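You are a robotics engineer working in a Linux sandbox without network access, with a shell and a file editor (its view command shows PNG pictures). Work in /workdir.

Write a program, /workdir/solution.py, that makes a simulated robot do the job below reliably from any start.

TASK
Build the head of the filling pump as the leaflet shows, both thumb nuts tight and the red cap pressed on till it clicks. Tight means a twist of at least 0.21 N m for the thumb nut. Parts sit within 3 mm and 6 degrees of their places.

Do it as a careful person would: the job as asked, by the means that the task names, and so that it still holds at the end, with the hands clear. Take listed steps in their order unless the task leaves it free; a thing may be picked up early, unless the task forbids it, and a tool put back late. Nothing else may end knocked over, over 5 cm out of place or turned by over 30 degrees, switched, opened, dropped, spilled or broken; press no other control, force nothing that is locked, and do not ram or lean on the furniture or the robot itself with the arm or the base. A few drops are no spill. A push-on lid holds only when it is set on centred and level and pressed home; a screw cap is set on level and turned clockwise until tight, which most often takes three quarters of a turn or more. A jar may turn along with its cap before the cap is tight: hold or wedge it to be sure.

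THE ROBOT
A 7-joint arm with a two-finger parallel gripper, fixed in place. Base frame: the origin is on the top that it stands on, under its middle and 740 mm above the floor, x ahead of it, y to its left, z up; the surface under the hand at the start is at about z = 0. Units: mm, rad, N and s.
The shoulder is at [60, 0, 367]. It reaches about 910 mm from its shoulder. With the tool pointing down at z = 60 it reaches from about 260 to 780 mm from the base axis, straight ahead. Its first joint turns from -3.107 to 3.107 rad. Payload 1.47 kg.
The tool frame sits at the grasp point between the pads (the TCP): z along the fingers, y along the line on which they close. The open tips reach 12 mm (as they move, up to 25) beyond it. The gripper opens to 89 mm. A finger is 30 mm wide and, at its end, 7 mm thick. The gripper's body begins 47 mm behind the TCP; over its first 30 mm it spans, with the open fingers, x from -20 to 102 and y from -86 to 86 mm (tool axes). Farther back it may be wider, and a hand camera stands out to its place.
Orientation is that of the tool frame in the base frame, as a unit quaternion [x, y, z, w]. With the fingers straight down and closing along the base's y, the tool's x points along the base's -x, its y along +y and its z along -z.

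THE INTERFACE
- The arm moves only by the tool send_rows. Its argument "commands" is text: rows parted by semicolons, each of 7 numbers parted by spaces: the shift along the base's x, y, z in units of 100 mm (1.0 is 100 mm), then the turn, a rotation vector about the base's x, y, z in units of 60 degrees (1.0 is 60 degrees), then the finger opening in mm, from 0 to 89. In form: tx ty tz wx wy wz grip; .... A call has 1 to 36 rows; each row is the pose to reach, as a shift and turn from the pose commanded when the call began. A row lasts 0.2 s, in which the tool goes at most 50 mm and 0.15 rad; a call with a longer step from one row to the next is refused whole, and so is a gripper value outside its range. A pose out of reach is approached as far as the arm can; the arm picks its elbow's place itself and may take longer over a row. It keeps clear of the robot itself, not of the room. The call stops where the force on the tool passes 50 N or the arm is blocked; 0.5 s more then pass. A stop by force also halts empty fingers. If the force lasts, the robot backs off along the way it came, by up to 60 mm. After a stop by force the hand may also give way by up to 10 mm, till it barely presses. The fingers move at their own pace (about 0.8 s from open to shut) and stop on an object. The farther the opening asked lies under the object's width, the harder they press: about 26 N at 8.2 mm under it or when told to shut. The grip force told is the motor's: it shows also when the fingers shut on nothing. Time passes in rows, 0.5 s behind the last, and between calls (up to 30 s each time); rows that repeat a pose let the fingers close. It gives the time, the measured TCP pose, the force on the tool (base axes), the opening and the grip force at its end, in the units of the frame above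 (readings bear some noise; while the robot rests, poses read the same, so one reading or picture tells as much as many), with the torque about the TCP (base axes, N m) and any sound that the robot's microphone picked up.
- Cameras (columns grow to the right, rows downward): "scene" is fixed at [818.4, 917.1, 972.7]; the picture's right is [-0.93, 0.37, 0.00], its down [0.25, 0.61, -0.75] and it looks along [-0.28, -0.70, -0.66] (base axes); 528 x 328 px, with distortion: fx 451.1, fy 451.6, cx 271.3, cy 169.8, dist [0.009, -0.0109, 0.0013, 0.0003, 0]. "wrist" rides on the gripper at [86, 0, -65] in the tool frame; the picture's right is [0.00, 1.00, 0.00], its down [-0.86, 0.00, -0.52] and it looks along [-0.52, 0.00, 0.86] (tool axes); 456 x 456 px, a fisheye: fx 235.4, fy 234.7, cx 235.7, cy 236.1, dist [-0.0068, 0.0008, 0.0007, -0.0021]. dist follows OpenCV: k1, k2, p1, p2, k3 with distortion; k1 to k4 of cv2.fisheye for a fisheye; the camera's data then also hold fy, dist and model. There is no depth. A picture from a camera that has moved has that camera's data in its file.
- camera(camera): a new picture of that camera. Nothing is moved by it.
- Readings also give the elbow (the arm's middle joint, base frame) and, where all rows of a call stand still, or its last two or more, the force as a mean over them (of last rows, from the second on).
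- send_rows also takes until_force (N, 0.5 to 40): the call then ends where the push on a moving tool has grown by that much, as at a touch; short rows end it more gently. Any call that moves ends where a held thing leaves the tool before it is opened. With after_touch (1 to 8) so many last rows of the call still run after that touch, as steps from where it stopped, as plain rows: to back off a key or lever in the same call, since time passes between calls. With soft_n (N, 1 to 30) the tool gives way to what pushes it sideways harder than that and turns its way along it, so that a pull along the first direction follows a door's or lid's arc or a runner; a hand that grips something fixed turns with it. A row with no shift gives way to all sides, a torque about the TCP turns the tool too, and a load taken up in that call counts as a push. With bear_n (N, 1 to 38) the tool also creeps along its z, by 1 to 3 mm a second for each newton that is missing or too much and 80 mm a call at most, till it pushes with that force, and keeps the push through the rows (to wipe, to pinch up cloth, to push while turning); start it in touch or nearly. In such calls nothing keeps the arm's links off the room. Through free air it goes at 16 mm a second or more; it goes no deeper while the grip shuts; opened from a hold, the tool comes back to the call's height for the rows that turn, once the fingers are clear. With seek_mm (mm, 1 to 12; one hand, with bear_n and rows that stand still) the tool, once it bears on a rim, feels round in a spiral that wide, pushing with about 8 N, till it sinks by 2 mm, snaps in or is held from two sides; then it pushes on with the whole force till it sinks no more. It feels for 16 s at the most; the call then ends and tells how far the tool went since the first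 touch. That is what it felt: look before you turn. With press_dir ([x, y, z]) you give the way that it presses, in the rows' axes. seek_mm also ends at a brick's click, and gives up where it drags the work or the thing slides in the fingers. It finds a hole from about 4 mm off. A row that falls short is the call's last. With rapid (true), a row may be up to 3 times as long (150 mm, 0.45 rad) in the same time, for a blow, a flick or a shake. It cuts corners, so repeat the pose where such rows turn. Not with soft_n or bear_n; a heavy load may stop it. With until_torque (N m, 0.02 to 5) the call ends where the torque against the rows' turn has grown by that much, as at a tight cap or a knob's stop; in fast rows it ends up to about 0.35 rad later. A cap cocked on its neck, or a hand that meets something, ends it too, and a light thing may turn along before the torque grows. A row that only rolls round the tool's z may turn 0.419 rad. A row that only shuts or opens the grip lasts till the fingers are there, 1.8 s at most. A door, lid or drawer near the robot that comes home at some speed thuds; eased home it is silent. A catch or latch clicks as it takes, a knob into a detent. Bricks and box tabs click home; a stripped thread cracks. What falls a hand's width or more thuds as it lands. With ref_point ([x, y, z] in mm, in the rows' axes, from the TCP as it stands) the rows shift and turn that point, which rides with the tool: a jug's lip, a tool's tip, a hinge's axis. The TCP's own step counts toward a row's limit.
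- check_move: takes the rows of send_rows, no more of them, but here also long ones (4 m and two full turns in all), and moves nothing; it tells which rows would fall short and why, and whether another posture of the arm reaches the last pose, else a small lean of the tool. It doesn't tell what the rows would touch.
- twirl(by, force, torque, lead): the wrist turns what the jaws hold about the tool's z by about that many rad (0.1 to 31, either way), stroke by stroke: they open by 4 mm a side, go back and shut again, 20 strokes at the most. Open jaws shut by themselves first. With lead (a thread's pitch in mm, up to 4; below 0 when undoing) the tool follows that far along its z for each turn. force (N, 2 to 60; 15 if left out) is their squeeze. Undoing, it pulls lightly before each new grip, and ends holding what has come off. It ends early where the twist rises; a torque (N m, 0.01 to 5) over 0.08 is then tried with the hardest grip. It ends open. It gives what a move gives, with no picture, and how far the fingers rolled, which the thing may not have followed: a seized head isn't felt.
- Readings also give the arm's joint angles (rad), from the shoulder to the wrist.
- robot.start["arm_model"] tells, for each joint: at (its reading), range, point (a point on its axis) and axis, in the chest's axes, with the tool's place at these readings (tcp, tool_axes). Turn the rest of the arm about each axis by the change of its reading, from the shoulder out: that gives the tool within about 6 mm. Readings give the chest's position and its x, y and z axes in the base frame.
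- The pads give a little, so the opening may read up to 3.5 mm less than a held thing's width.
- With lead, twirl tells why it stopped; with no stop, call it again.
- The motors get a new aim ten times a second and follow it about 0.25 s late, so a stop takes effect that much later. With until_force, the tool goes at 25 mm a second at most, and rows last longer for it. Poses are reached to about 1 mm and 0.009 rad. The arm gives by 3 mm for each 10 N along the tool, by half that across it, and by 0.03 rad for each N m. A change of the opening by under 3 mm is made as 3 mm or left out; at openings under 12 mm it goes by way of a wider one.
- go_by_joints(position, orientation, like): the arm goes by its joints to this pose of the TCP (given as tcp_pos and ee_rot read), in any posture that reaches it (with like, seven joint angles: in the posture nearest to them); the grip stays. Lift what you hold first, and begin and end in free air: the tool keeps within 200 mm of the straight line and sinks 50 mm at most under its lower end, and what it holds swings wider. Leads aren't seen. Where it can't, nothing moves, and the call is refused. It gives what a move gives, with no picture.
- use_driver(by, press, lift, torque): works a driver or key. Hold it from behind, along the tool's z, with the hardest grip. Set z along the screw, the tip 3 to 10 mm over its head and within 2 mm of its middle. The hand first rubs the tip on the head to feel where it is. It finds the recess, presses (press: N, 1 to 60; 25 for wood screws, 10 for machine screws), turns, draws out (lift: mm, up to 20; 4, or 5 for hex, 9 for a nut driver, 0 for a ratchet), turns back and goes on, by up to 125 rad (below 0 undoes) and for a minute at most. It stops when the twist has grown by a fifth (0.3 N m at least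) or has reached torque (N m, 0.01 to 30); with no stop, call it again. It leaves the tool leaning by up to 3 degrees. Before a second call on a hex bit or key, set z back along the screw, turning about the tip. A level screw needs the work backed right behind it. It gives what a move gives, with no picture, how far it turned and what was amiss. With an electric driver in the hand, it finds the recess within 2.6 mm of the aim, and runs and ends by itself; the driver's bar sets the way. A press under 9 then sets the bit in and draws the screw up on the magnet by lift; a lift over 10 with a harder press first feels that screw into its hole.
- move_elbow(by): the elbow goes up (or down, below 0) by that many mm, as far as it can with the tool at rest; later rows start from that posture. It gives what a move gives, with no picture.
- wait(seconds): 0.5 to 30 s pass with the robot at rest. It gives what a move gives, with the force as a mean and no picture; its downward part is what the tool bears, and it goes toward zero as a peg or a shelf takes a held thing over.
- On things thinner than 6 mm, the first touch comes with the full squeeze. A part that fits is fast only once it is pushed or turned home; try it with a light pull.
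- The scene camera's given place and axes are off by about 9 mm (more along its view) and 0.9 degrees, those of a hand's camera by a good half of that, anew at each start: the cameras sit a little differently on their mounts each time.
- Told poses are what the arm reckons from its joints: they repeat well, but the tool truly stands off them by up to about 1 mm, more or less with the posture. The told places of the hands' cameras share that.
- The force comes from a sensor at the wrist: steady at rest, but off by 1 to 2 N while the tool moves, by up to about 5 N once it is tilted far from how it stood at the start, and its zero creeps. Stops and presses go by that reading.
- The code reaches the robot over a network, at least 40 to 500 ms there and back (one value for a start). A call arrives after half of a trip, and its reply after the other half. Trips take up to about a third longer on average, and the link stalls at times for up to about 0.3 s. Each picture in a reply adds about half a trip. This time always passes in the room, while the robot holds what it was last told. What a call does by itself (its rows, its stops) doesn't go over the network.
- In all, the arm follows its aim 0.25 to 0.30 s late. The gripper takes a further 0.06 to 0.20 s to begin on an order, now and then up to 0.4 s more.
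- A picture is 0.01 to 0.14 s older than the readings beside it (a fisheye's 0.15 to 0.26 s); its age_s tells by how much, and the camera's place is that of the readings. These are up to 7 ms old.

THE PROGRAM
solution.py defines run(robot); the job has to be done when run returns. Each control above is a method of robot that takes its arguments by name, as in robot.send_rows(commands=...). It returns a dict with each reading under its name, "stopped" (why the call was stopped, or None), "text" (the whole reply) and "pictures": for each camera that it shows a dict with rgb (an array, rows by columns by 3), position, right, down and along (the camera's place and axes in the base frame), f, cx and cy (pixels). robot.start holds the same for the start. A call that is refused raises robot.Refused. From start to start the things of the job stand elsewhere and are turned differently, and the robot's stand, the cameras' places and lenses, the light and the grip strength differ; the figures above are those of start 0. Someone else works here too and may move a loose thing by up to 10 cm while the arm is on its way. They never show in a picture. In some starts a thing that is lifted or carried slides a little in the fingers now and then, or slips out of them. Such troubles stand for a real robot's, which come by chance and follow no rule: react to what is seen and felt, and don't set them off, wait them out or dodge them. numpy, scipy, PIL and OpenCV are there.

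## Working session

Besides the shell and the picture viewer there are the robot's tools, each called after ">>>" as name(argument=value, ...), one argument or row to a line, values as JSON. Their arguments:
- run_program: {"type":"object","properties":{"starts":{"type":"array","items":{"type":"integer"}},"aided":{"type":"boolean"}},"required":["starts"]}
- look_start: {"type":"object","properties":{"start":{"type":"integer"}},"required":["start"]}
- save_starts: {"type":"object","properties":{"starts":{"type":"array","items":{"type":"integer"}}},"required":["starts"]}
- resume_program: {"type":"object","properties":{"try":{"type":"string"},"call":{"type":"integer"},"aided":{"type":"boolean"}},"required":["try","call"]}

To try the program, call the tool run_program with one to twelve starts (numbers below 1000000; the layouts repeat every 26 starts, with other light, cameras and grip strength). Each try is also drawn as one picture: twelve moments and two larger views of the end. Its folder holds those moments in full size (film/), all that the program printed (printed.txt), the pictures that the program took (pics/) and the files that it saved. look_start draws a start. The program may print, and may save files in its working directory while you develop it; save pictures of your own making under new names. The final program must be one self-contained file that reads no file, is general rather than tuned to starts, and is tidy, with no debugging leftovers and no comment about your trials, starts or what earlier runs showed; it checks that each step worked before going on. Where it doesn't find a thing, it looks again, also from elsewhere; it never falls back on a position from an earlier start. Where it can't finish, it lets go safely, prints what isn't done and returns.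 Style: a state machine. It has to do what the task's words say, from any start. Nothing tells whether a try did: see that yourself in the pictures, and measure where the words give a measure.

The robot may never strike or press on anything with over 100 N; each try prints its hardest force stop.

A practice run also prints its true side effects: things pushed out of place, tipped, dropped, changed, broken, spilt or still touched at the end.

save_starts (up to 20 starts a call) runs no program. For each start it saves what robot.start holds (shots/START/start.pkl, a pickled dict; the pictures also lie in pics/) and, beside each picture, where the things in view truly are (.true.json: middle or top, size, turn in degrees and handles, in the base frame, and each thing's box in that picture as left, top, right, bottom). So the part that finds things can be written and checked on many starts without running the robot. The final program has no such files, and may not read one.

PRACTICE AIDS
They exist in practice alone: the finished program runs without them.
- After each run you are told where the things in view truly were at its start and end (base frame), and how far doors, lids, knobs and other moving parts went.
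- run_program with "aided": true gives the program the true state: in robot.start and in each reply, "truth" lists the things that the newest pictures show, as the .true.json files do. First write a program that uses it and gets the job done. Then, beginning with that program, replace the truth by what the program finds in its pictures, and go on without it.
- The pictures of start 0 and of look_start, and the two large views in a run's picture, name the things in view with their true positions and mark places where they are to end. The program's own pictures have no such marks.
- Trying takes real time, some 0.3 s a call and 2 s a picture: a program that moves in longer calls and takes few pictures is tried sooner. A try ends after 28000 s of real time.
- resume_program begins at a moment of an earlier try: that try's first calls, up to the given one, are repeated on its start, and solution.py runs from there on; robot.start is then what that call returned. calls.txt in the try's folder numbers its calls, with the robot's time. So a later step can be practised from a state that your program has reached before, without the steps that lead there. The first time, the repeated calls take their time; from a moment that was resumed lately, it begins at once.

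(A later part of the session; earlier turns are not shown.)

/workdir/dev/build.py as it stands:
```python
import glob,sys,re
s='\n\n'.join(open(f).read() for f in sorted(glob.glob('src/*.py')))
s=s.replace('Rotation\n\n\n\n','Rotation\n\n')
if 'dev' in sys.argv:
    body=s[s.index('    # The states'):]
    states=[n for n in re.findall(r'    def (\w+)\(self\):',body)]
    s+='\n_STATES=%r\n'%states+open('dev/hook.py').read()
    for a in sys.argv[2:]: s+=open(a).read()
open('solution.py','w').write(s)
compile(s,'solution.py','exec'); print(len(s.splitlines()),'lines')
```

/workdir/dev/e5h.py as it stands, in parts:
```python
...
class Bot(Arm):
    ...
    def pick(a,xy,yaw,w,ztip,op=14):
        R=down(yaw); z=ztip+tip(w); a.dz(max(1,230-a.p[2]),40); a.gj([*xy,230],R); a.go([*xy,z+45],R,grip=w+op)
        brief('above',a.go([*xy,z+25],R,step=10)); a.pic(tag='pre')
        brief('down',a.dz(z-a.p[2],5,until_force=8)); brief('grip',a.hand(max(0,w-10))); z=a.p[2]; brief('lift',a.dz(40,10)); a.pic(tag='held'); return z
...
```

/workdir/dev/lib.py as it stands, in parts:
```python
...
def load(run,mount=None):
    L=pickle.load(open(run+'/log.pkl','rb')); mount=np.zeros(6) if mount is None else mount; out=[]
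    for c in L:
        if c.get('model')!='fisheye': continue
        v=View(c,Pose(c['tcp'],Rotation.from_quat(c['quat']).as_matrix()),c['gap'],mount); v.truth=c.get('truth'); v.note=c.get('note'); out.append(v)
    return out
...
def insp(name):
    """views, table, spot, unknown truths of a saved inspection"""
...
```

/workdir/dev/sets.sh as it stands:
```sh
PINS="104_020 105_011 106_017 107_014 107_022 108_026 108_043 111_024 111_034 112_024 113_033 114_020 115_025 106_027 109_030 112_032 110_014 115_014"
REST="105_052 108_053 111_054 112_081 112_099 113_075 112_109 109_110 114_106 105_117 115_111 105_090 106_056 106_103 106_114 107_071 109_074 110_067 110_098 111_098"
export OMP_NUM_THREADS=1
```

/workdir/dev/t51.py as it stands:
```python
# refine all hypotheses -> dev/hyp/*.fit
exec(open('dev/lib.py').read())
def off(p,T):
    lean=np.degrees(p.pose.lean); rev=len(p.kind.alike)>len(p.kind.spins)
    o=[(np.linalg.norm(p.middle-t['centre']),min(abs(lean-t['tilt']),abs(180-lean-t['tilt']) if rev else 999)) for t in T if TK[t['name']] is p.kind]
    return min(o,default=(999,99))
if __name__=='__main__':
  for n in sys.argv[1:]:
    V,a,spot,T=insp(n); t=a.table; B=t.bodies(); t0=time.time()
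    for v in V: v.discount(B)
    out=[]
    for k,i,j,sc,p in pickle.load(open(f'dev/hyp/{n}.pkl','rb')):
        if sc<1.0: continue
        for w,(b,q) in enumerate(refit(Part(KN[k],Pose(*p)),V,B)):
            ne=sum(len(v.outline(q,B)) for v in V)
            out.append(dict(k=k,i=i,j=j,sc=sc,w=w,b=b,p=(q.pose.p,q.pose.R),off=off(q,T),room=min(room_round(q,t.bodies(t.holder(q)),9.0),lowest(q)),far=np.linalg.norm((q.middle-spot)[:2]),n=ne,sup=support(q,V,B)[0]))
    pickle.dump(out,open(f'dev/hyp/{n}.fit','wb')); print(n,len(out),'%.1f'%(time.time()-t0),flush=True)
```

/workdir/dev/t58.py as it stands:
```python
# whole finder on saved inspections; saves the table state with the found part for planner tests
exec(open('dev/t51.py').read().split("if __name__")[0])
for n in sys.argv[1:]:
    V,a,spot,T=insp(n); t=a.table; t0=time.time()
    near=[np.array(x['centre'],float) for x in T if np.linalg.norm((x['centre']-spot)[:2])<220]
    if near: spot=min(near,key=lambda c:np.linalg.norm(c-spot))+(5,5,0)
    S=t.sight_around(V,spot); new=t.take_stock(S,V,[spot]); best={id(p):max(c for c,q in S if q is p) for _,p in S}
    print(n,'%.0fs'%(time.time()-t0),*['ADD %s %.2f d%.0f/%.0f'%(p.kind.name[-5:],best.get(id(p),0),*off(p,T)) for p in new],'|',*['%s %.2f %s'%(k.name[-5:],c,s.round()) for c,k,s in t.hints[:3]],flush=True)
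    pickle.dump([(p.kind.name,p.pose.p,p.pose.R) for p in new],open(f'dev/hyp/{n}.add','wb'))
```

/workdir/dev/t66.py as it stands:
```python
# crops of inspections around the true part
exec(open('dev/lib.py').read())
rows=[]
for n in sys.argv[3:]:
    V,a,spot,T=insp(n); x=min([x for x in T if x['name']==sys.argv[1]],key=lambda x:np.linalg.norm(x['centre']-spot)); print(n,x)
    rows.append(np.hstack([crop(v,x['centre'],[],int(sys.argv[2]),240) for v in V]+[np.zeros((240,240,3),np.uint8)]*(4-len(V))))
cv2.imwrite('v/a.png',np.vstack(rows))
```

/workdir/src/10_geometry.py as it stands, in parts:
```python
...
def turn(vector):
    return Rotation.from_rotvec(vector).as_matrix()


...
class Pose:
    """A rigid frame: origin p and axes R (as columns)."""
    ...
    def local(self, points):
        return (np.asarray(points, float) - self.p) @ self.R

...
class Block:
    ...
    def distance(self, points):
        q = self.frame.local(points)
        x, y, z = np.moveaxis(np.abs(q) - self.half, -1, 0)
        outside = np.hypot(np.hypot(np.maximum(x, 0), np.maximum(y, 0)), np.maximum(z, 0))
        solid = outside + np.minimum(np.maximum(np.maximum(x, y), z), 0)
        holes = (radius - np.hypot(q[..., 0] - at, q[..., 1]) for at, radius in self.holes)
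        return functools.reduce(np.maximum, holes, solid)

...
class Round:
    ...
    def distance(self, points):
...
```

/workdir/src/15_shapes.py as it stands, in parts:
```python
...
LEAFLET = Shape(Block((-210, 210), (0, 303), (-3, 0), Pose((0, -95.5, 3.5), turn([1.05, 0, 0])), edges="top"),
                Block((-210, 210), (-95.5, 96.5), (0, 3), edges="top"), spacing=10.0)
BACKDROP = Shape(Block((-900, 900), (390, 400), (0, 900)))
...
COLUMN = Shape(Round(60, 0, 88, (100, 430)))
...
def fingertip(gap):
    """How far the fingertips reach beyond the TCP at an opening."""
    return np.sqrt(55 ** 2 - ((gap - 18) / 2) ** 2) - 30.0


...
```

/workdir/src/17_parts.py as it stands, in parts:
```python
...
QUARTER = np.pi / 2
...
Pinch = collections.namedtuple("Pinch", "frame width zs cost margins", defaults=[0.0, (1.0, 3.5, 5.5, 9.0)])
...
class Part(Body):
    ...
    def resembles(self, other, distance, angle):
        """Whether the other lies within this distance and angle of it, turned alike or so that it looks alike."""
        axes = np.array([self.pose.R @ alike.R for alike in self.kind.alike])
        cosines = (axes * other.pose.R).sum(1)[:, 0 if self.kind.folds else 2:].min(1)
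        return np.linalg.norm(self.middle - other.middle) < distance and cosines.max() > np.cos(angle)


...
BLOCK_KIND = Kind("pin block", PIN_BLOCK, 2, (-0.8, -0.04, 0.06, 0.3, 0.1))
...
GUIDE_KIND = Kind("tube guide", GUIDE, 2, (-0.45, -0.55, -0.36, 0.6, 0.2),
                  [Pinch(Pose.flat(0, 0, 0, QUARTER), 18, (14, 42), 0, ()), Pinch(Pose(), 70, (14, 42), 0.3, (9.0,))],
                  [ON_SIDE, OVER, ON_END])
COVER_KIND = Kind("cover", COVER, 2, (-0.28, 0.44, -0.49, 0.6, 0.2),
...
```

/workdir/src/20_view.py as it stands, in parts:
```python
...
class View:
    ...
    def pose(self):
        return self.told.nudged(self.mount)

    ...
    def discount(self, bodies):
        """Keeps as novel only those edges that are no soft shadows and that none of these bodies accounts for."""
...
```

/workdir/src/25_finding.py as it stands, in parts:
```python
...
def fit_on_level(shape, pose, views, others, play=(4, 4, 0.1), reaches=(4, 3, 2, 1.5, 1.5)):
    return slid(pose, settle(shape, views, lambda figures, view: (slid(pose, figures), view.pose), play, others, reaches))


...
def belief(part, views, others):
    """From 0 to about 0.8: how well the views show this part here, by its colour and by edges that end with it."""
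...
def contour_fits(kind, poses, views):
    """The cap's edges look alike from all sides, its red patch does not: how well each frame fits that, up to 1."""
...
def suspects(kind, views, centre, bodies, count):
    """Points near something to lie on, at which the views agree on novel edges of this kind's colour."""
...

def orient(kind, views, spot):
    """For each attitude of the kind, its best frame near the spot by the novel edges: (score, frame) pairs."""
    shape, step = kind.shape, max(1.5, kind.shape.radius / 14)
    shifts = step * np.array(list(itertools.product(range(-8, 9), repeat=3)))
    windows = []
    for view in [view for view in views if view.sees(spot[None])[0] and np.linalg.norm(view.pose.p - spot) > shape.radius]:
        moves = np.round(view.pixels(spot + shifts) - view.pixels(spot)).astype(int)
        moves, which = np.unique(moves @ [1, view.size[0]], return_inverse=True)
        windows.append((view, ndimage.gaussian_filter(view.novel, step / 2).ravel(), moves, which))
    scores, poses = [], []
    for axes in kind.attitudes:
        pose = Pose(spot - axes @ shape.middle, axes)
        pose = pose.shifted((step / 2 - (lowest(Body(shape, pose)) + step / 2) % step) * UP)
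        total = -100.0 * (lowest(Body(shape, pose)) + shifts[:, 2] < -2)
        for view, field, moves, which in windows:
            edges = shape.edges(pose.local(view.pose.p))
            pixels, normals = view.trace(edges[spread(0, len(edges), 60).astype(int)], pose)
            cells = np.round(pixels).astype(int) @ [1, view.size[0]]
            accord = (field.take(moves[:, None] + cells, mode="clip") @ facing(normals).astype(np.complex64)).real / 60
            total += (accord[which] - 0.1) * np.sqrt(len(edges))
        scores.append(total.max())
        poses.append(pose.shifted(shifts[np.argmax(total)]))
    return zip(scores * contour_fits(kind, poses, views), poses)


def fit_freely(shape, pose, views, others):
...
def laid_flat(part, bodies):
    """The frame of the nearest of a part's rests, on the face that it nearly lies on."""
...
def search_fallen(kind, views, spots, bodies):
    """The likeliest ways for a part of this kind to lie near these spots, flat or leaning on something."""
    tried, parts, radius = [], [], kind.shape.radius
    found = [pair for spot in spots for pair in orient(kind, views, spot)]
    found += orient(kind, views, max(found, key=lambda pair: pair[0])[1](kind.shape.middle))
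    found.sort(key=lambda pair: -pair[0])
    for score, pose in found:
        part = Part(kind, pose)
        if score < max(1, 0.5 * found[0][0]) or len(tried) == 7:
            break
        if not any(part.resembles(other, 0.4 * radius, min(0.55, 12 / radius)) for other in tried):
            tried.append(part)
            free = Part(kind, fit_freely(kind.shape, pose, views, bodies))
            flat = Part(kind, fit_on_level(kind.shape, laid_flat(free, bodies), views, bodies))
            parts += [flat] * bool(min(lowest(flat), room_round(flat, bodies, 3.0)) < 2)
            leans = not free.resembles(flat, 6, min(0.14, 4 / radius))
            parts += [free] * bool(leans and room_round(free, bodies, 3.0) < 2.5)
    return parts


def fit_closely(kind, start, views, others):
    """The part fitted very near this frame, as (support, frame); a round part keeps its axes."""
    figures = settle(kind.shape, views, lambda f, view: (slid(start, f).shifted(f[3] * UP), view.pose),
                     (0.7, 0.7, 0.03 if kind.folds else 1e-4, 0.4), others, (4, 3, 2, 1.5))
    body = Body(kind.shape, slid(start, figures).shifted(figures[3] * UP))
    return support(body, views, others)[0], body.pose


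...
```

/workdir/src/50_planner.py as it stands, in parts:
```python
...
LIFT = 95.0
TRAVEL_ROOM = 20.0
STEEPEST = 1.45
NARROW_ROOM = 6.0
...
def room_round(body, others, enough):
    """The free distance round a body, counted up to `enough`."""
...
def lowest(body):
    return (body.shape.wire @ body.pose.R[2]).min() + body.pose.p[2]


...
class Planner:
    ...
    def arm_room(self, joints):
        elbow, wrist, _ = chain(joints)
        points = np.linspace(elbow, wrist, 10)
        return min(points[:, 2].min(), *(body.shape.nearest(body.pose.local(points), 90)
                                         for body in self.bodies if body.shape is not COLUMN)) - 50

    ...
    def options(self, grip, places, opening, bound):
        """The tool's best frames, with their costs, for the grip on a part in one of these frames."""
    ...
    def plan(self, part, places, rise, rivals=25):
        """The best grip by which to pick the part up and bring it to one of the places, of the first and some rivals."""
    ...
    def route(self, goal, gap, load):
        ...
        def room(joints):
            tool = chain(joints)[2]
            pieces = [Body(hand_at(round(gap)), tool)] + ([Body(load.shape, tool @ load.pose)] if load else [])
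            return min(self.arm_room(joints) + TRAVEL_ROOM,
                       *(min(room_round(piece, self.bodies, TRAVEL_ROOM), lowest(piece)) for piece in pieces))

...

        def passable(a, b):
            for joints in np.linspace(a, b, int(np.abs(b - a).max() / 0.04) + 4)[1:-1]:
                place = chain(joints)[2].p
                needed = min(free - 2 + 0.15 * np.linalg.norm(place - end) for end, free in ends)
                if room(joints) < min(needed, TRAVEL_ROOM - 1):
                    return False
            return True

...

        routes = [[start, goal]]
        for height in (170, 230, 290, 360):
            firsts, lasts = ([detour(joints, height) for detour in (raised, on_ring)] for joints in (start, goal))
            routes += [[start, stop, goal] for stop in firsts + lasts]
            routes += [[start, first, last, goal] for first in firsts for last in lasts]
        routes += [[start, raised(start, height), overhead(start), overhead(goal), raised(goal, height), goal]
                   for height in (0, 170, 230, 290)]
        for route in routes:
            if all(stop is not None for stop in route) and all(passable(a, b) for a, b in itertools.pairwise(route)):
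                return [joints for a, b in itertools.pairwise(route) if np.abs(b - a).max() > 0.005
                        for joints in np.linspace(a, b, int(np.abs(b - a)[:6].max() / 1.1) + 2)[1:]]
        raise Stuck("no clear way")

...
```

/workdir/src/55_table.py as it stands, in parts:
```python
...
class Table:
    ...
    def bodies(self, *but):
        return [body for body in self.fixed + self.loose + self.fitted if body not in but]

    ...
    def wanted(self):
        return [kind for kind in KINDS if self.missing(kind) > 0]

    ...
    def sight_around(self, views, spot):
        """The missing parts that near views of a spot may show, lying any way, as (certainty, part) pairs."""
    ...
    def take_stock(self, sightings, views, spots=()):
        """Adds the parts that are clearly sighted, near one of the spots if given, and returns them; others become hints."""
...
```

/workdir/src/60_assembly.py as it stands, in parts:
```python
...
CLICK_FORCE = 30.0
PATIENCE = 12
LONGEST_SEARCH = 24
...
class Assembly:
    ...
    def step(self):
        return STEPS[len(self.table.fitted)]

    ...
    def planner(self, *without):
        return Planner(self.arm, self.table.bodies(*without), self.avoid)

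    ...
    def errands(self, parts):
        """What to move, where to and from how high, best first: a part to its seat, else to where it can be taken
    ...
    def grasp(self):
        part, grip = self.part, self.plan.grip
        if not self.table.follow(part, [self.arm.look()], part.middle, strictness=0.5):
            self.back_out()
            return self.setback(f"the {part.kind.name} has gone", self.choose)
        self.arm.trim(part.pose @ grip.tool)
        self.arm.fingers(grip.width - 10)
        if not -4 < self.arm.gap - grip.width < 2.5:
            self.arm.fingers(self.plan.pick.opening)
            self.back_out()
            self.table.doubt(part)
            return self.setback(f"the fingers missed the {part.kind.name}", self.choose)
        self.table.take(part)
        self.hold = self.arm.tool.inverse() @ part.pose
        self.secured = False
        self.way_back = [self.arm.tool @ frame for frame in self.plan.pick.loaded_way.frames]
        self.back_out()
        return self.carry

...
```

```bash
cd /workdir && awk '$1>=374' runs/029_start169/trace.txt | grep -vE "  pic |== choose|== inspect|cpu|truth" | cut -c1-170 | head -16; grep -E "^(43[0-7]) .*pic" runs/029_start168/trace.txt | head -1;  grep -E "^(22[4-9]) .*pic" runs/029_start175/trace.txt | head -1; OMP_NUM_THREADS=1 python dev/t66.py 'tube guide' 75 168_106 175_046
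```

```text
374  784 == carry 2 tcp [322 -90 202]
374  784 == park 2 tcp [322 -90 202]
375  787 == set_down 2 tcp [437 133 126]
377  796    send_rows until=4 [437.1 133.0 27.9] F [-0.3 0.4 0.1] T [-0.020 -0.040 0.000] gap 43.9 25.2 stopped in row 22:   
379  800 Setback: the roller pin had to be set aside
388  815    spot [437 133 10] sight r pin 0.73 [437 133 5] l90 off (1, 0) | r pin 0.32 [441 119 5] l90 off (14, 0) | r pin -0.09 [278 253 22] l0 off (200, 90)
388  815    add roller pin [437 133 5] zaxis [0.3 -1.0 0.0] b 0.49
388  815 == approach 2 tcp [436 134 114]
388  815    roller pin [437.4 132.8 5.0] cost 4.77 tilt 10 tips [-0.0 0.9 30.8] w 10 ways 1 1 q [0.51 0.21 -0.09 2.47 -0.32 0.52 -1.13]
391  827    follow roller pin True [439 132 5] [1.1 -0.7 0.0] s 0.66
392  832 == grasp 2 tcp [435 145 29]
393  832    follow roller pin True [439 131 5] [0.2 -0.7 0.0] s 0.43
397  838 == carry 2 tcp [435 144 124]
399  845    go_by_joints  [447.9 -17.0 154.4] F [-0.2 0.1 0.0] T [-0.040 -0.040 0.030] gap 0.0 21.7 the held thing left the tool; the commanded pose is now the  thud  
399  845    posture off [0.24 0.77 -0.06 1.63 -0.63 1.99 2.68] [0.28 0.40 -0.07 2.11 -0.48 1.21 1.21]
399  845 == lose 2 tcp [448 -17 154]
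431  800   pic 106
226  392   pic 46
168_106 {'name': 'tube guide', 'centre': [238.0, 210.0, 97.0], 'size': [70.0, 18.0, 42.0], 'yaw': 88.0, 'tilt': 39, 'foot_top_z': [69.0, 126.0]}
175_046 {'name': 'tube guide', 'centre': [388.0, 34.0, 92.0], 'size': [70.0, 18.0, 42.0], 'yaw': 135.0, 'tilt': 34, 'foot_top_z': [69.0, 114.0]}
```

View /workdir/v/a.png

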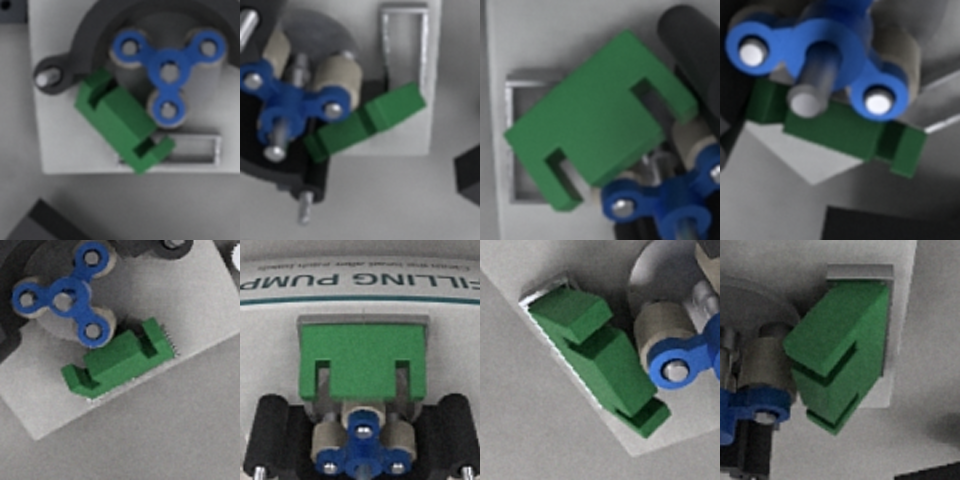

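```bash
cd /workdir && python - <<'EOF'
p='src/25_finding.py'; s=open(p).read()
s=s.replace('''def orient(kind, views, spot):
    """For each attitude of the kind, its best frame near the spot by the novel edges: (score, frame) pairs."""''','''def orient(kind, views, spot, attitudes, blur=0.5):
    """For each attitude, the kind's best frame near the spot by the novel edges: (score, frame) pairs, best first."""''')
s=s.replace("ndimage.gaussian_filter(view.novel, step / 2).ravel()","ndimage.gaussian_filter(view.novel, step * blur).ravel()")
s=s.replace("    for axes in kind.attitudes:\n        pose = Pose(spot","    for axes in attitudes:\n        pose = Pose(spot")
s=s.replace("    return zip(scores * contour_fits(kind, poses, views), poses)\n","""    return sorted(zip(scores * contour_fits(kind, poses, views), poses), key=lambda pair: -pair[0])


def orient_any_way(kind, views, spot):
    \"\"\"As orient, for a part that leans anyhow: all attitudes coarsely, then ever finer round the best.\"\"\"
    found = orient(kind, views, spot, Rotation.random(2000 // len(kind.alike), 0).as_matrix(), 1.0)
    for angle, count in ((0.17, 12), (0.08, 4)):
        turns = [turn(way) for way in itertools.product((-angle, 0, angle), repeat=3)]
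        found = orient(kind, views, spot, [way @ pose.R for _, pose in found[:count] for way in turns])
    return found
""")
s=s.replace('''    found = [pair for spot in spots for pair in orient(kind, views, spot)]
    found += orient(kind, views, max(found, key=lambda pair: pair[0])[1](kind.shape.middle))
''','''    found = [pair for spot in spots for pair in orient(kind, views, spot, kind.attitudes)]
    likeliest = max(found, key=lambda pair: pair[0])[1](kind.shape.middle)
    found += orient(kind, views, likeliest, kind.attitudes)
    if kind.folds and kind is not BLOCK_KIND and min(body.distance(likeliest) for body in bodies) < radius:
        found += orient_any_way(kind, views, likeliest)
''')
open(p,'w').write(s)
EOF
cat > dev/t114.py <<'EOF'
exec(open('dev/t51.py').read().split("if __name__")[0])
for n in sys.argv[1:]:
    V,a,spot,T=insp(n); t=a.table; B=t.bodies()
    for v in V: v.discount(B)
    for kind in [k for k in t.wanted() if k.folds]:
        spots=[spot,*suspects(kind,V,spot,B,4)]
        found=[p for s in spots for p in orient(kind,V,s,kind.attitudes)]; sc,pose=max(found,key=lambda p:p[0]); c=pose(kind.shape.middle)
        print(n,kind.name,'rests best %.1f'%sc,'off %.0f/%.0f'%off(Part(kind,pose),T),[s.round() for s in spots])
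        t0=time.time(); F=orient_any_way(kind,V,c)
        print('  any %.0fs'%(time.time()-t0),['%.1f %.0f/%.0f'%(s,*off(Part(kind,p),T)) for s,p in F[:60:12]])
        fr=Part(kind,fit_freely(kind.shape,F[0][1],V,B)); print('  free','%.0f/%.0f'%off(fr,T),'belief %.2f'%belief(fr,V,B),'room %.1f'%room_round(fr,B,3.))
EOF
export OMP_NUM_THREADS=1; timeout 550 python dev/t114.py 168_106 168_150 175_046 175_090; grep -n "def belief" -A1 src/25_finding.py | head -1
```

```text
168_106 tube guide rests best 0.6 off 12/51 [array([241., 169.,  85.]), array([241., 189., 111.]), array([231., 229.,  97.]), array([221., 199.,  76.]), array([246., 219., 125.])]
  any 24s ['9.8 5/10', '8.1 4/5', '7.5 2/6', '7.0 4/2', '6.2 6/9']
  free 3/4 belief 0.25 room -0.3
168_150 tube guide rests best 0.2 off 11/51 [array([241., 169.,  85.]), array([241., 184., 111.]), array([231., 229.,  97.]), array([221., 199.,  76.]), array([241., 214., 125.])]
  any 21s ['9.6 3/4', '8.7 2/1', '7.8 2/2', '7.0 5/16', '6.2 2/1']
  free 2/2 belief 0.31 room -0.5
175_046 tube guide rests best 0.4 off 11/34 [array([382.,  29.,  86.]), array([402.,  24., 111.]), array([382.,  49.,  97.]), array([397.,  24.,  76.]), array([372.,  64., 125.])]
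  any 20s ['6.3 2/7', '4.8 3/0', '4.4 3/11', '4.1 2/3', '3.7 14/15']
  free 0/2 belief 0.26 room -2.0
175_090 tube guide rests best -0.4 off 14/34 [array([381.,  29.,  86.]), array([401.,  29., 111.]), array([376.,  54.,  97.]), array([396.,  34.,  76.]), array([411.,   4.,  90.])]
  any 21s ['6.5 2/1', '4.9 5/8', '4.2 2/6', '3.6 3/0', '3.2 3/7']
  free 1/1 belief 0.23 room -1.8
77:def belief(part, views, others):
```

```bash
cd /workdir && python - <<'EOF'
p='src/25_finding.py'; s=open(p).read()
old=s[s.index("    tried, parts, radius = [], [], kind.shape.radius"):s.index("def fit_closely")]
new='''    tried, parts, radius = [], [], kind.shape.radius
    props = [body for body in bodies if body.shape not in (LEAFLET, BACKDROP, COLUMN)]
    found = [pair for spot in spots for pair in orient(kind, views, spot, kind.attitudes)]
    score, likeliest = max(found, key=lambda pair: pair[0])
    spot = likeliest(kind.shape.middle)
    found += orient(kind, views, spot, kind.attitudes)
    if kind.folds and kind.pinches and score < 5 and min(body.distance(spot) for body in props) < radius:
        found += orient_any_way(kind, views, spot)
    found.sort(key=lambda pair: -pair[0])
    for score, pose in found:
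        part = Part(kind, pose)
        if score < max(1, 0.5 * found[0][0]) or len(tried) == 7:
            break
        if not any(part.resembles(other, 0.4 * radius, min(0.55, 12 / radius)) for other in tried):
            tried.append(part)
            free = Part(kind, fit_freely(kind.shape, pose, views, bodies))
            flat = Part(kind, fit_on_level(kind.shape, laid_flat(free, bodies), views, bodies))
            leans = not free.resembles(flat, 6, min(0.14, 4 / radius)) and room_round(free, bodies, 3.0) < 2.5
            parts += [part for part in [flat] + [free] * bool(leans) if min(lowest(part), room_round(part, props, 3.0)) < 2.5]
    return parts


'''
s=s.replace(old,new); open(p,'w').write(s)
EOF
cat > dev/t115.py <<'EOF'
exec(open('dev/t51.py').read().split("if __name__")[0])
for n in sys.argv[1:]:
    V,a,spot,T=insp(n); t=a.table; t0=time.time()
    S=t.sight_around(V,spot); new=t.take_stock(S,V,[spot]); best={id(p):max(c for c,q in S if q is p) for _,p in S}
    print(n,'%.0fs'%(time.time()-t0),*['ADD %s %.2f d%.0f/%.0f'%(p.kind.name[-5:],best.get(id(p),0),*off(p,T)) for p in new],'|',*['%s %.2f %s'%(k.name[-5:],c,s.round()) for c,k,s in t.hints[:3]],flush=True)
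    if new and new[0].kind is a.step.kind:
        for p,places,rise in a.errands(new[:1]):
            q=places and a.planner(p).plan(p,places,rise)
            if q: print('   plan',p.kind.name,round(q.cost,1),q.grip.width,'tilt %.0f'%np.degrees(np.pi-q.pick.tool.lean)); break
        else: print('   no plan')
EOF
export OMP_NUM_THREADS=1; (timeout 550 python dev/t115.py 168_106 168_150 > /tmp/a.txt &  timeout 550 python dev/t115.py 175_046 175_090 165_072; wait; cat /tmp/a.txt)
```

```text
175_046 42s ADD guide 0.39 d0/2 |
   plan tube guide 1.3 70 tilt 12
175_090 39s ADD guide 0.35 d1/1 |
   plan tube guide 1.4 70 tilt 15
165_072 6s | r pin 0.30 [415.  22.  83.]
168_106 38s ADD guide 0.34 d3/4 |
   no plan
168_150 40s ADD guide 0.40 d2/2 |
   no plan
```

```bash
cd /workdir && cat > dev/t116.py <<'EOF'
exec(open('dev/t51.py').read().split("if __name__")[0])
import os
V,a,spot,T=insp('168_150'); t=a.table
if not os.path.exists('dev/hyp/g168.pkl'):
    new=t.take_stock(t.sight_around(V,spot),V,[spot]); pickle.dump((new[0].pose.p,new[0].pose.R),open('dev/hyp/g168.pkl','wb')); t.loose.remove(new[0])
pose=Pose(*pickle.load(open('dev/hyp/g168.pkl','rb')))
print(t.housing.pose.R.T@pose.R, t.housing.pose.local(pose.p))
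K=GUIDE_KIND; base=list(K.pinches)
for name,extra in (('ear',[Pinch(Pose.flat(28,0,0,QUARTER),18,(14,42),2.0,(1.0,5.5))]),('foot',[Pinch(Pose.flat(28,0,0,QUARTER),18,(0,22),2.0,(1.0,5.5))])):
    K.pinches=base+extra; K.__dict__.pop('grips',None); part=Part(K,pose); t.loose.append(part)
    for p,places,rise in a.errands([part]):
        q=places and a.planner(p).plan(p,places,rise)
        if q: print(name,'plan',p.kind.name,round(q.cost,1),q.grip.width,'tilt %.0f'%np.degrees(np.pi-q.pick.tool.lean),q.grip.tool((0,0,fingertip(18)))); break
    else:
        pl=a.planner(part); starts=[pose@x for x in K.alike]
        print(name,'no plan; options',sum(bool(pl.options(g,starts,g.width+6,12)) for g in K.grips),len(K.grips))
    t.loose.remove(part)
EOF
OMP_NUM_THREADS=1 timeout 550 python dev/t116.py
```

```text
[[-0.67 -0.63  0.38]
 [ 0.72 -0.44  0.54]
 [-0.17  0.64  0.75]] [-38.72 -49.71  82.3 ]
ear plan tube guide 8.2 18 tilt 47 [33.99 -0.   21.64]
foot plan tube guide 8.6 18 tilt 52 [28.    0.   13.49]
```

```bash
cd /workdir && python - <<'EOF'
p='src/17_parts.py'; s=open(p).read()
s=s.replace('''                  [Pinch(Pose.flat(0, 0, 0, QUARTER), 18, (14, 42), 0, ()), Pinch(Pose(), 70, (14, 42), 0.3, (9.0,))],
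''','''                  [Pinch(Pose.flat(0, 0, 0, QUARTER), 18, (14, 42), 0, ()), Pinch(Pose(), 70, (14, 42), 0.3, (9.0,)),
                   Pinch(Pose.flat(28, 0, 0, QUARTER), 18, (14, 42), 3.0, (5.5,))],
''')
open(p,'w').write(s)
p='src/50_planner.py'; s=open(p).read()
s=s.replace("TRAVEL_ROOM = 20.0\n","TRAVEL_ROOM = 40.0\n")
s=s.replace('''            return min(self.arm_room(joints) + TRAVEL_ROOM,
''','''            return min(self.arm_room(joints) + TRAVEL_ROOM / 2,
''')
s=s.replace("        def passable(a, b):","        def passable(a, b, enough):")
s=s.replace("if room(joints) < min(needed, TRAVEL_ROOM - 1):","if room(joints) < min(needed, enough):")
s=s.replace('''        for route in routes:
            if all(stop is not None for stop in route) and all(passable(a, b) for a, b in itertools.pairwise(route)):
''','''        routes = [route for route in routes if all(stop is not None for stop in route)]
        for enough, route in itertools.product((TRAVEL_ROOM - 1, TRAVEL_ROOM / 2 - 1), routes):
            if all(passable(a, b, enough) for a, b in itertools.pairwise(route)):
''')
open(p,'w').write(s)
p='src/60_assembly.py'; s=open(p).read()
s=s.replace("PATIENCE = 12","PATIENCE = 20").replace("strictness=0.5","strictness=0.6")
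open(p,'w').write(s)
EOF
sed -i "s/for name,extra in .*/for name,extra in (('as is',[]),):/" dev/t116.py; OMP_NUM_THREADS=1 timeout 550 python dev/t116.py | tail -1; cat dev/t98.py | head -30; head -20 dev/t12.py
```

```text
as is plan tube guide 9.2 18 tilt 47 [33.99 -0.   21.64]
# collects route problems from synthetic recovery chains -> dev/routes_*.pkl
exec(open('dev/t63.py').read().split("if __name__")[0])
rng=np.random.default_rng(int(sys.argv[1])); R=[]
for spec in sys.argv[3:]:
    idx,ri=map(int,spec.split(':')); kind=STEPS[idx].kind; n=0
    while n<int(sys.argv[2]):
        s=int(rng.integers(26))
        try: a,t,home=stage(s,idx)
        except IndexError: continue
        c=home+rng.uniform(0,1.1)*(t.housing.pose.p-home)+rng.normal(0,70,3)
        p=Part(kind,Pose.flat(*c[:2],0,rng.uniform(0,7))@kind.rests[ri])
        if room_round(p,t.bodies(),1.0)<0.5 or t.housing.distance(p.middle)<0: continue
        t.loose.append(p); n+=1
        for part,places,rise in a.errands([p]):
            pl=places and a.planner(part).plan(part,places,rise)
            if pl: break
        if not pl or part is not p: continue
        p.pose=pl.pick.tool@pl.grip.tool.inverse(); put=a.planner(p).put(pl.grip,places,rise)
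        van=a.planner().vantage(p.middle,170,[p.middle+200*UP])
        st=(s,idx,p.pose.p,p.pose.R)
        if van is not None: R.append((st,van,pl.pick.open_way.joints,pl.pick.opening,None))
        h=pl.grip.tool.inverse(); R.append((st,pl.pick.loaded_way.joints,put.open_way.joints,pl.grip.width,(h.p,h.R)))
        if van is not None: R.append((st,put.open_way.joints,van,89,None))
pickle.dump(R,open('dev/routes_%s.pkl'%sys.argv[1],'wb')); print(len(R))
exec(open('dev/lib.py').read())
for s in eval(sys.argv[1]):
    a=Assembly(_Rb); a.table=t=table_of(s); t0=time.time()
    a.urgent=list(filter(a.hemmed_in,t.loose)); line='urgent %s %.0fs'%([p.kind.name for p in a.urgent],time.time()-t0)
    for n in range(20):
        if len(t.fitted)==13: break
        t0=time.time(); st=a.choose(); dt=time.time()-t0
        if st!=a.approach: line+='\n   %s NONE %.0fs'%(a.step.kind.name,dt); t.fitted.append(Part(a.step.kind,a.seat)); continue
        p=a.part; plan=a.plan; g=plan.grip; k=plan.pick; tilt=np.degrees(np.pi-k.tool.lean); t.take(p); at=p.middle[:2].round()
        put=p.kind is a.step.kind and a.planner().put(g,*t.seats(a.step))
        if put: p.pose=a.seat; t.fitted.append(p); to=''
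        else:
            put=a.planner().put(g,t.spare_places(p,p.kind.rests[0]),LIFT); p.pose=put.tool@g.tool.inverse(); t.loose.append(p); to='-> %s'%p.middle[:2].round()
        if to or plan.cost>2.2 or tilt>15 or dt>8 or len(k.open_way.frames)+len(k.loaded_way.frames)>2:
            line+='\n   %s %s %s c%.1f t%d x%.0f z%.0f ways %d %d %.0fs q %s'%(p.kind.name,at,to,plan.cost,tilt,g.tool.local((0,0,10))[0],g.tool((0,0,fingertip(g.width)))[2],len(k.open_way.frames),len(k.loaded_way.frames),dt,k.open_way.joints)
    print(s,line,flush=True)
```

```bash
cd /workdir && export OMP_NUM_THREADS=1; cat dev/t99.py | head -14; ls dev/routes_*; (timeout 570 python dev/t12.py 'range(0,13)' > /tmp/a.txt & timeout 570 python dev/t12.py 'range(13,26)' > /tmp/b.txt; wait); cat /tmp/a.txt /tmp/b.txt | grep -E "^[0-9]|NONE|->" | cut -c1-110 | tr '\n' ';'
```

```text
exec(open('dev/t63.py').read().split("if __name__")[0])
R=pickle.load(open('dev/routes_%s.pkl'%sys.argv[1],'rb')); bad=[]; t0=time.time(); worst=0
for i,((s,idx,p,Rm),q0,q1,gap,h) in enumerate(R):
    if len(sys.argv)>2 and str(i) not in sys.argv[2:]: continue
    a,t,_=stage(s,idx); part=Part(STEPS[idx].kind,Pose(p,Rm))
    if h is None and gap<89: t.loose.append(part)
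    a.arm.joints=q0; t1=time.time()
    try: r=a.planner().route(q1,gap,h and Body(part.shape,Pose(*h)))
    except Stuck: bad.append(i); print(i,part.kind.name,'load' if h else 'empty',q0.round(1),q1.round(1),chain(q0)[2].p.round(),chain(q1)[2].p.round())
    worst=max(worst,time.time()-t1)
print(len(bad),'of',len(R),'%.0fs worst %.1f'%(time.time()-t0,worst))
dev/routes_1.pkl
dev/routes_2.pkl
0 urgent [] 2s;1 urgent [] 2s;2 urgent [] 2s;3 urgent [] 1s;4 urgent [] 1s;5 urgent [] 1s;6 urgent [] 0s;7 urgent [] 2s;8 urgent [] 0s;9 urgent ['thumb nut'] 3s;   thumb nut [244. -44.] -> [363. 366.] c4.0 t0 x9 z4 ways 3 3 2s q [ 0.12 -0.47 -0.56  3.11 -0.44  0.64 -0.25;10 urgent [] 1s;11 urgent [] 1s;12 urgent [] 1s;13 urgent [] 1s;14 urgent [] 0s;15 urgent [] 1s;16 urgent [] 1s;17 urgent [] 0s;18 urgent [] 1s;19 urgent [] 1s;20 urgent [] 1s;21 urgent [] 1s;22 urgent [] 1s;23 urgent [] 1s;24 urgent [] 1s;25 urgent [] 0s;
```

```bash
cd /workdir && export OMP_NUM_THREADS=1; (timeout 570 python dev/t99.py 1 > /tmp/a.txt & timeout 570 python dev/t99.py 2 > /tmp/b.txt; wait); cat /tmp/a.txt /tmp/b.txt | cut -c1-170
```

```text
0 of 201 98s worst 4.2
100 red cap empty [-0.5  0.1  0.2  2.8  1.1  0.3  1. ] [-0.3  0.  -0.1  2.7  0.5  0.5 -0.7] [385. -84. 115.] [386. -91. 129.]
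1 of 157 87s worst 5.6
```

```bash
cd /workdir && . dev/sets.sh; (timeout 570 python dev/t58.py $PINS > /tmp/a.txt & timeout 570 python dev/t58.py $REST > /tmp/b.txt; wait); cat /tmp/a.txt /tmp/b.txt | cut -c1-110
```

```text
104_020 12s |
105_011 5s ADD r pin 0.39 d1/4 |
106_017 5s ADD r pin 0.63 d1/0 |
107_014 4s ADD r pin 0.68 d3/0 |
107_022 6s ADD r pin 0.54 d1/0 |
108_026 5s | r pin 0.30 [635.  38.   5.]
108_043 5s ADD r pin 0.89 d0/0 |
111_024 11s ADD r pin 0.53 d2/0 |
111_034 5s ADD r pin 0.53 d2/0 |
112_024 5s ADD r pin 0.49 d2/0 |
113_033 6s | r pin 0.31 [447. 142.  32.]
114_020 5s ADD r pin 0.51 d2/0 |
115_025 7s ADD r pin 0.47 d2/0 |
106_027 6s ADD r pin 0.67 d0/0 |
109_030 7s ADD r pin 0.69 d1/0 |
112_032 7s ADD r pin 0.96 d1/0 |
110_014 7s ADD r pin 0.44 d1/0 |
115_014 7s | r pin 0.32 [693.  12.  26.]
105_052 4s ADD oller 0.70 d1/0 |
108_053 4s ADD oller 0.36 d5/0 |
111_054 12s ADD oller 0.47 d2/1 |
112_081 4s ADD oller 0.50 d1/0 |
112_099 4s ADD oller 0.49 d1/0 |
113_075 3s ADD oller 0.41 d1/0 |
112_109 4s | oller 0.29 [453. -67. 100.]
109_110 7s ADD b nut 0.35 d1/0 |
114_106 9s ADD b nut 0.50 d6/0 |
105_117 6s ADD b nut 0.70 d1/0 |
115_111 6s ADD b nut 0.44 d0/0 |
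105_090 12s ADD guide 0.60 d1/0 |
106_056 33s ADD  star 1.01 d11/0 | b nut 0.59 [ 362. -212.    8.] b nut 0.51 [ 361. -212.   24.]
106_103 7s ADD d cap 0.53 d1/0 |
106_114 9s | d cap 0.30 [371. -80. 150.]
107_071 18s ADD track 0.47 d2/0 |
109_074 11s ADD  star 0.75 d1/0 |
110_067 11s ADD guide 0.33 d1/0 |
110_098 5s ADD d cap 0.76 d1/0 |
111_098 3s ADD oller 1.02 d1/0 |
```

```bash
cd /workdir && python dev/build.py && python dev/lint.py; cp -r src old/src_031 && python dev/build.py dev dev/drops.py
```

```text
1991 lines
undefined names ['np']
undefined attrs ['start', 'COARSE']
unused []
long [(926, 126)]
2128 lines
```

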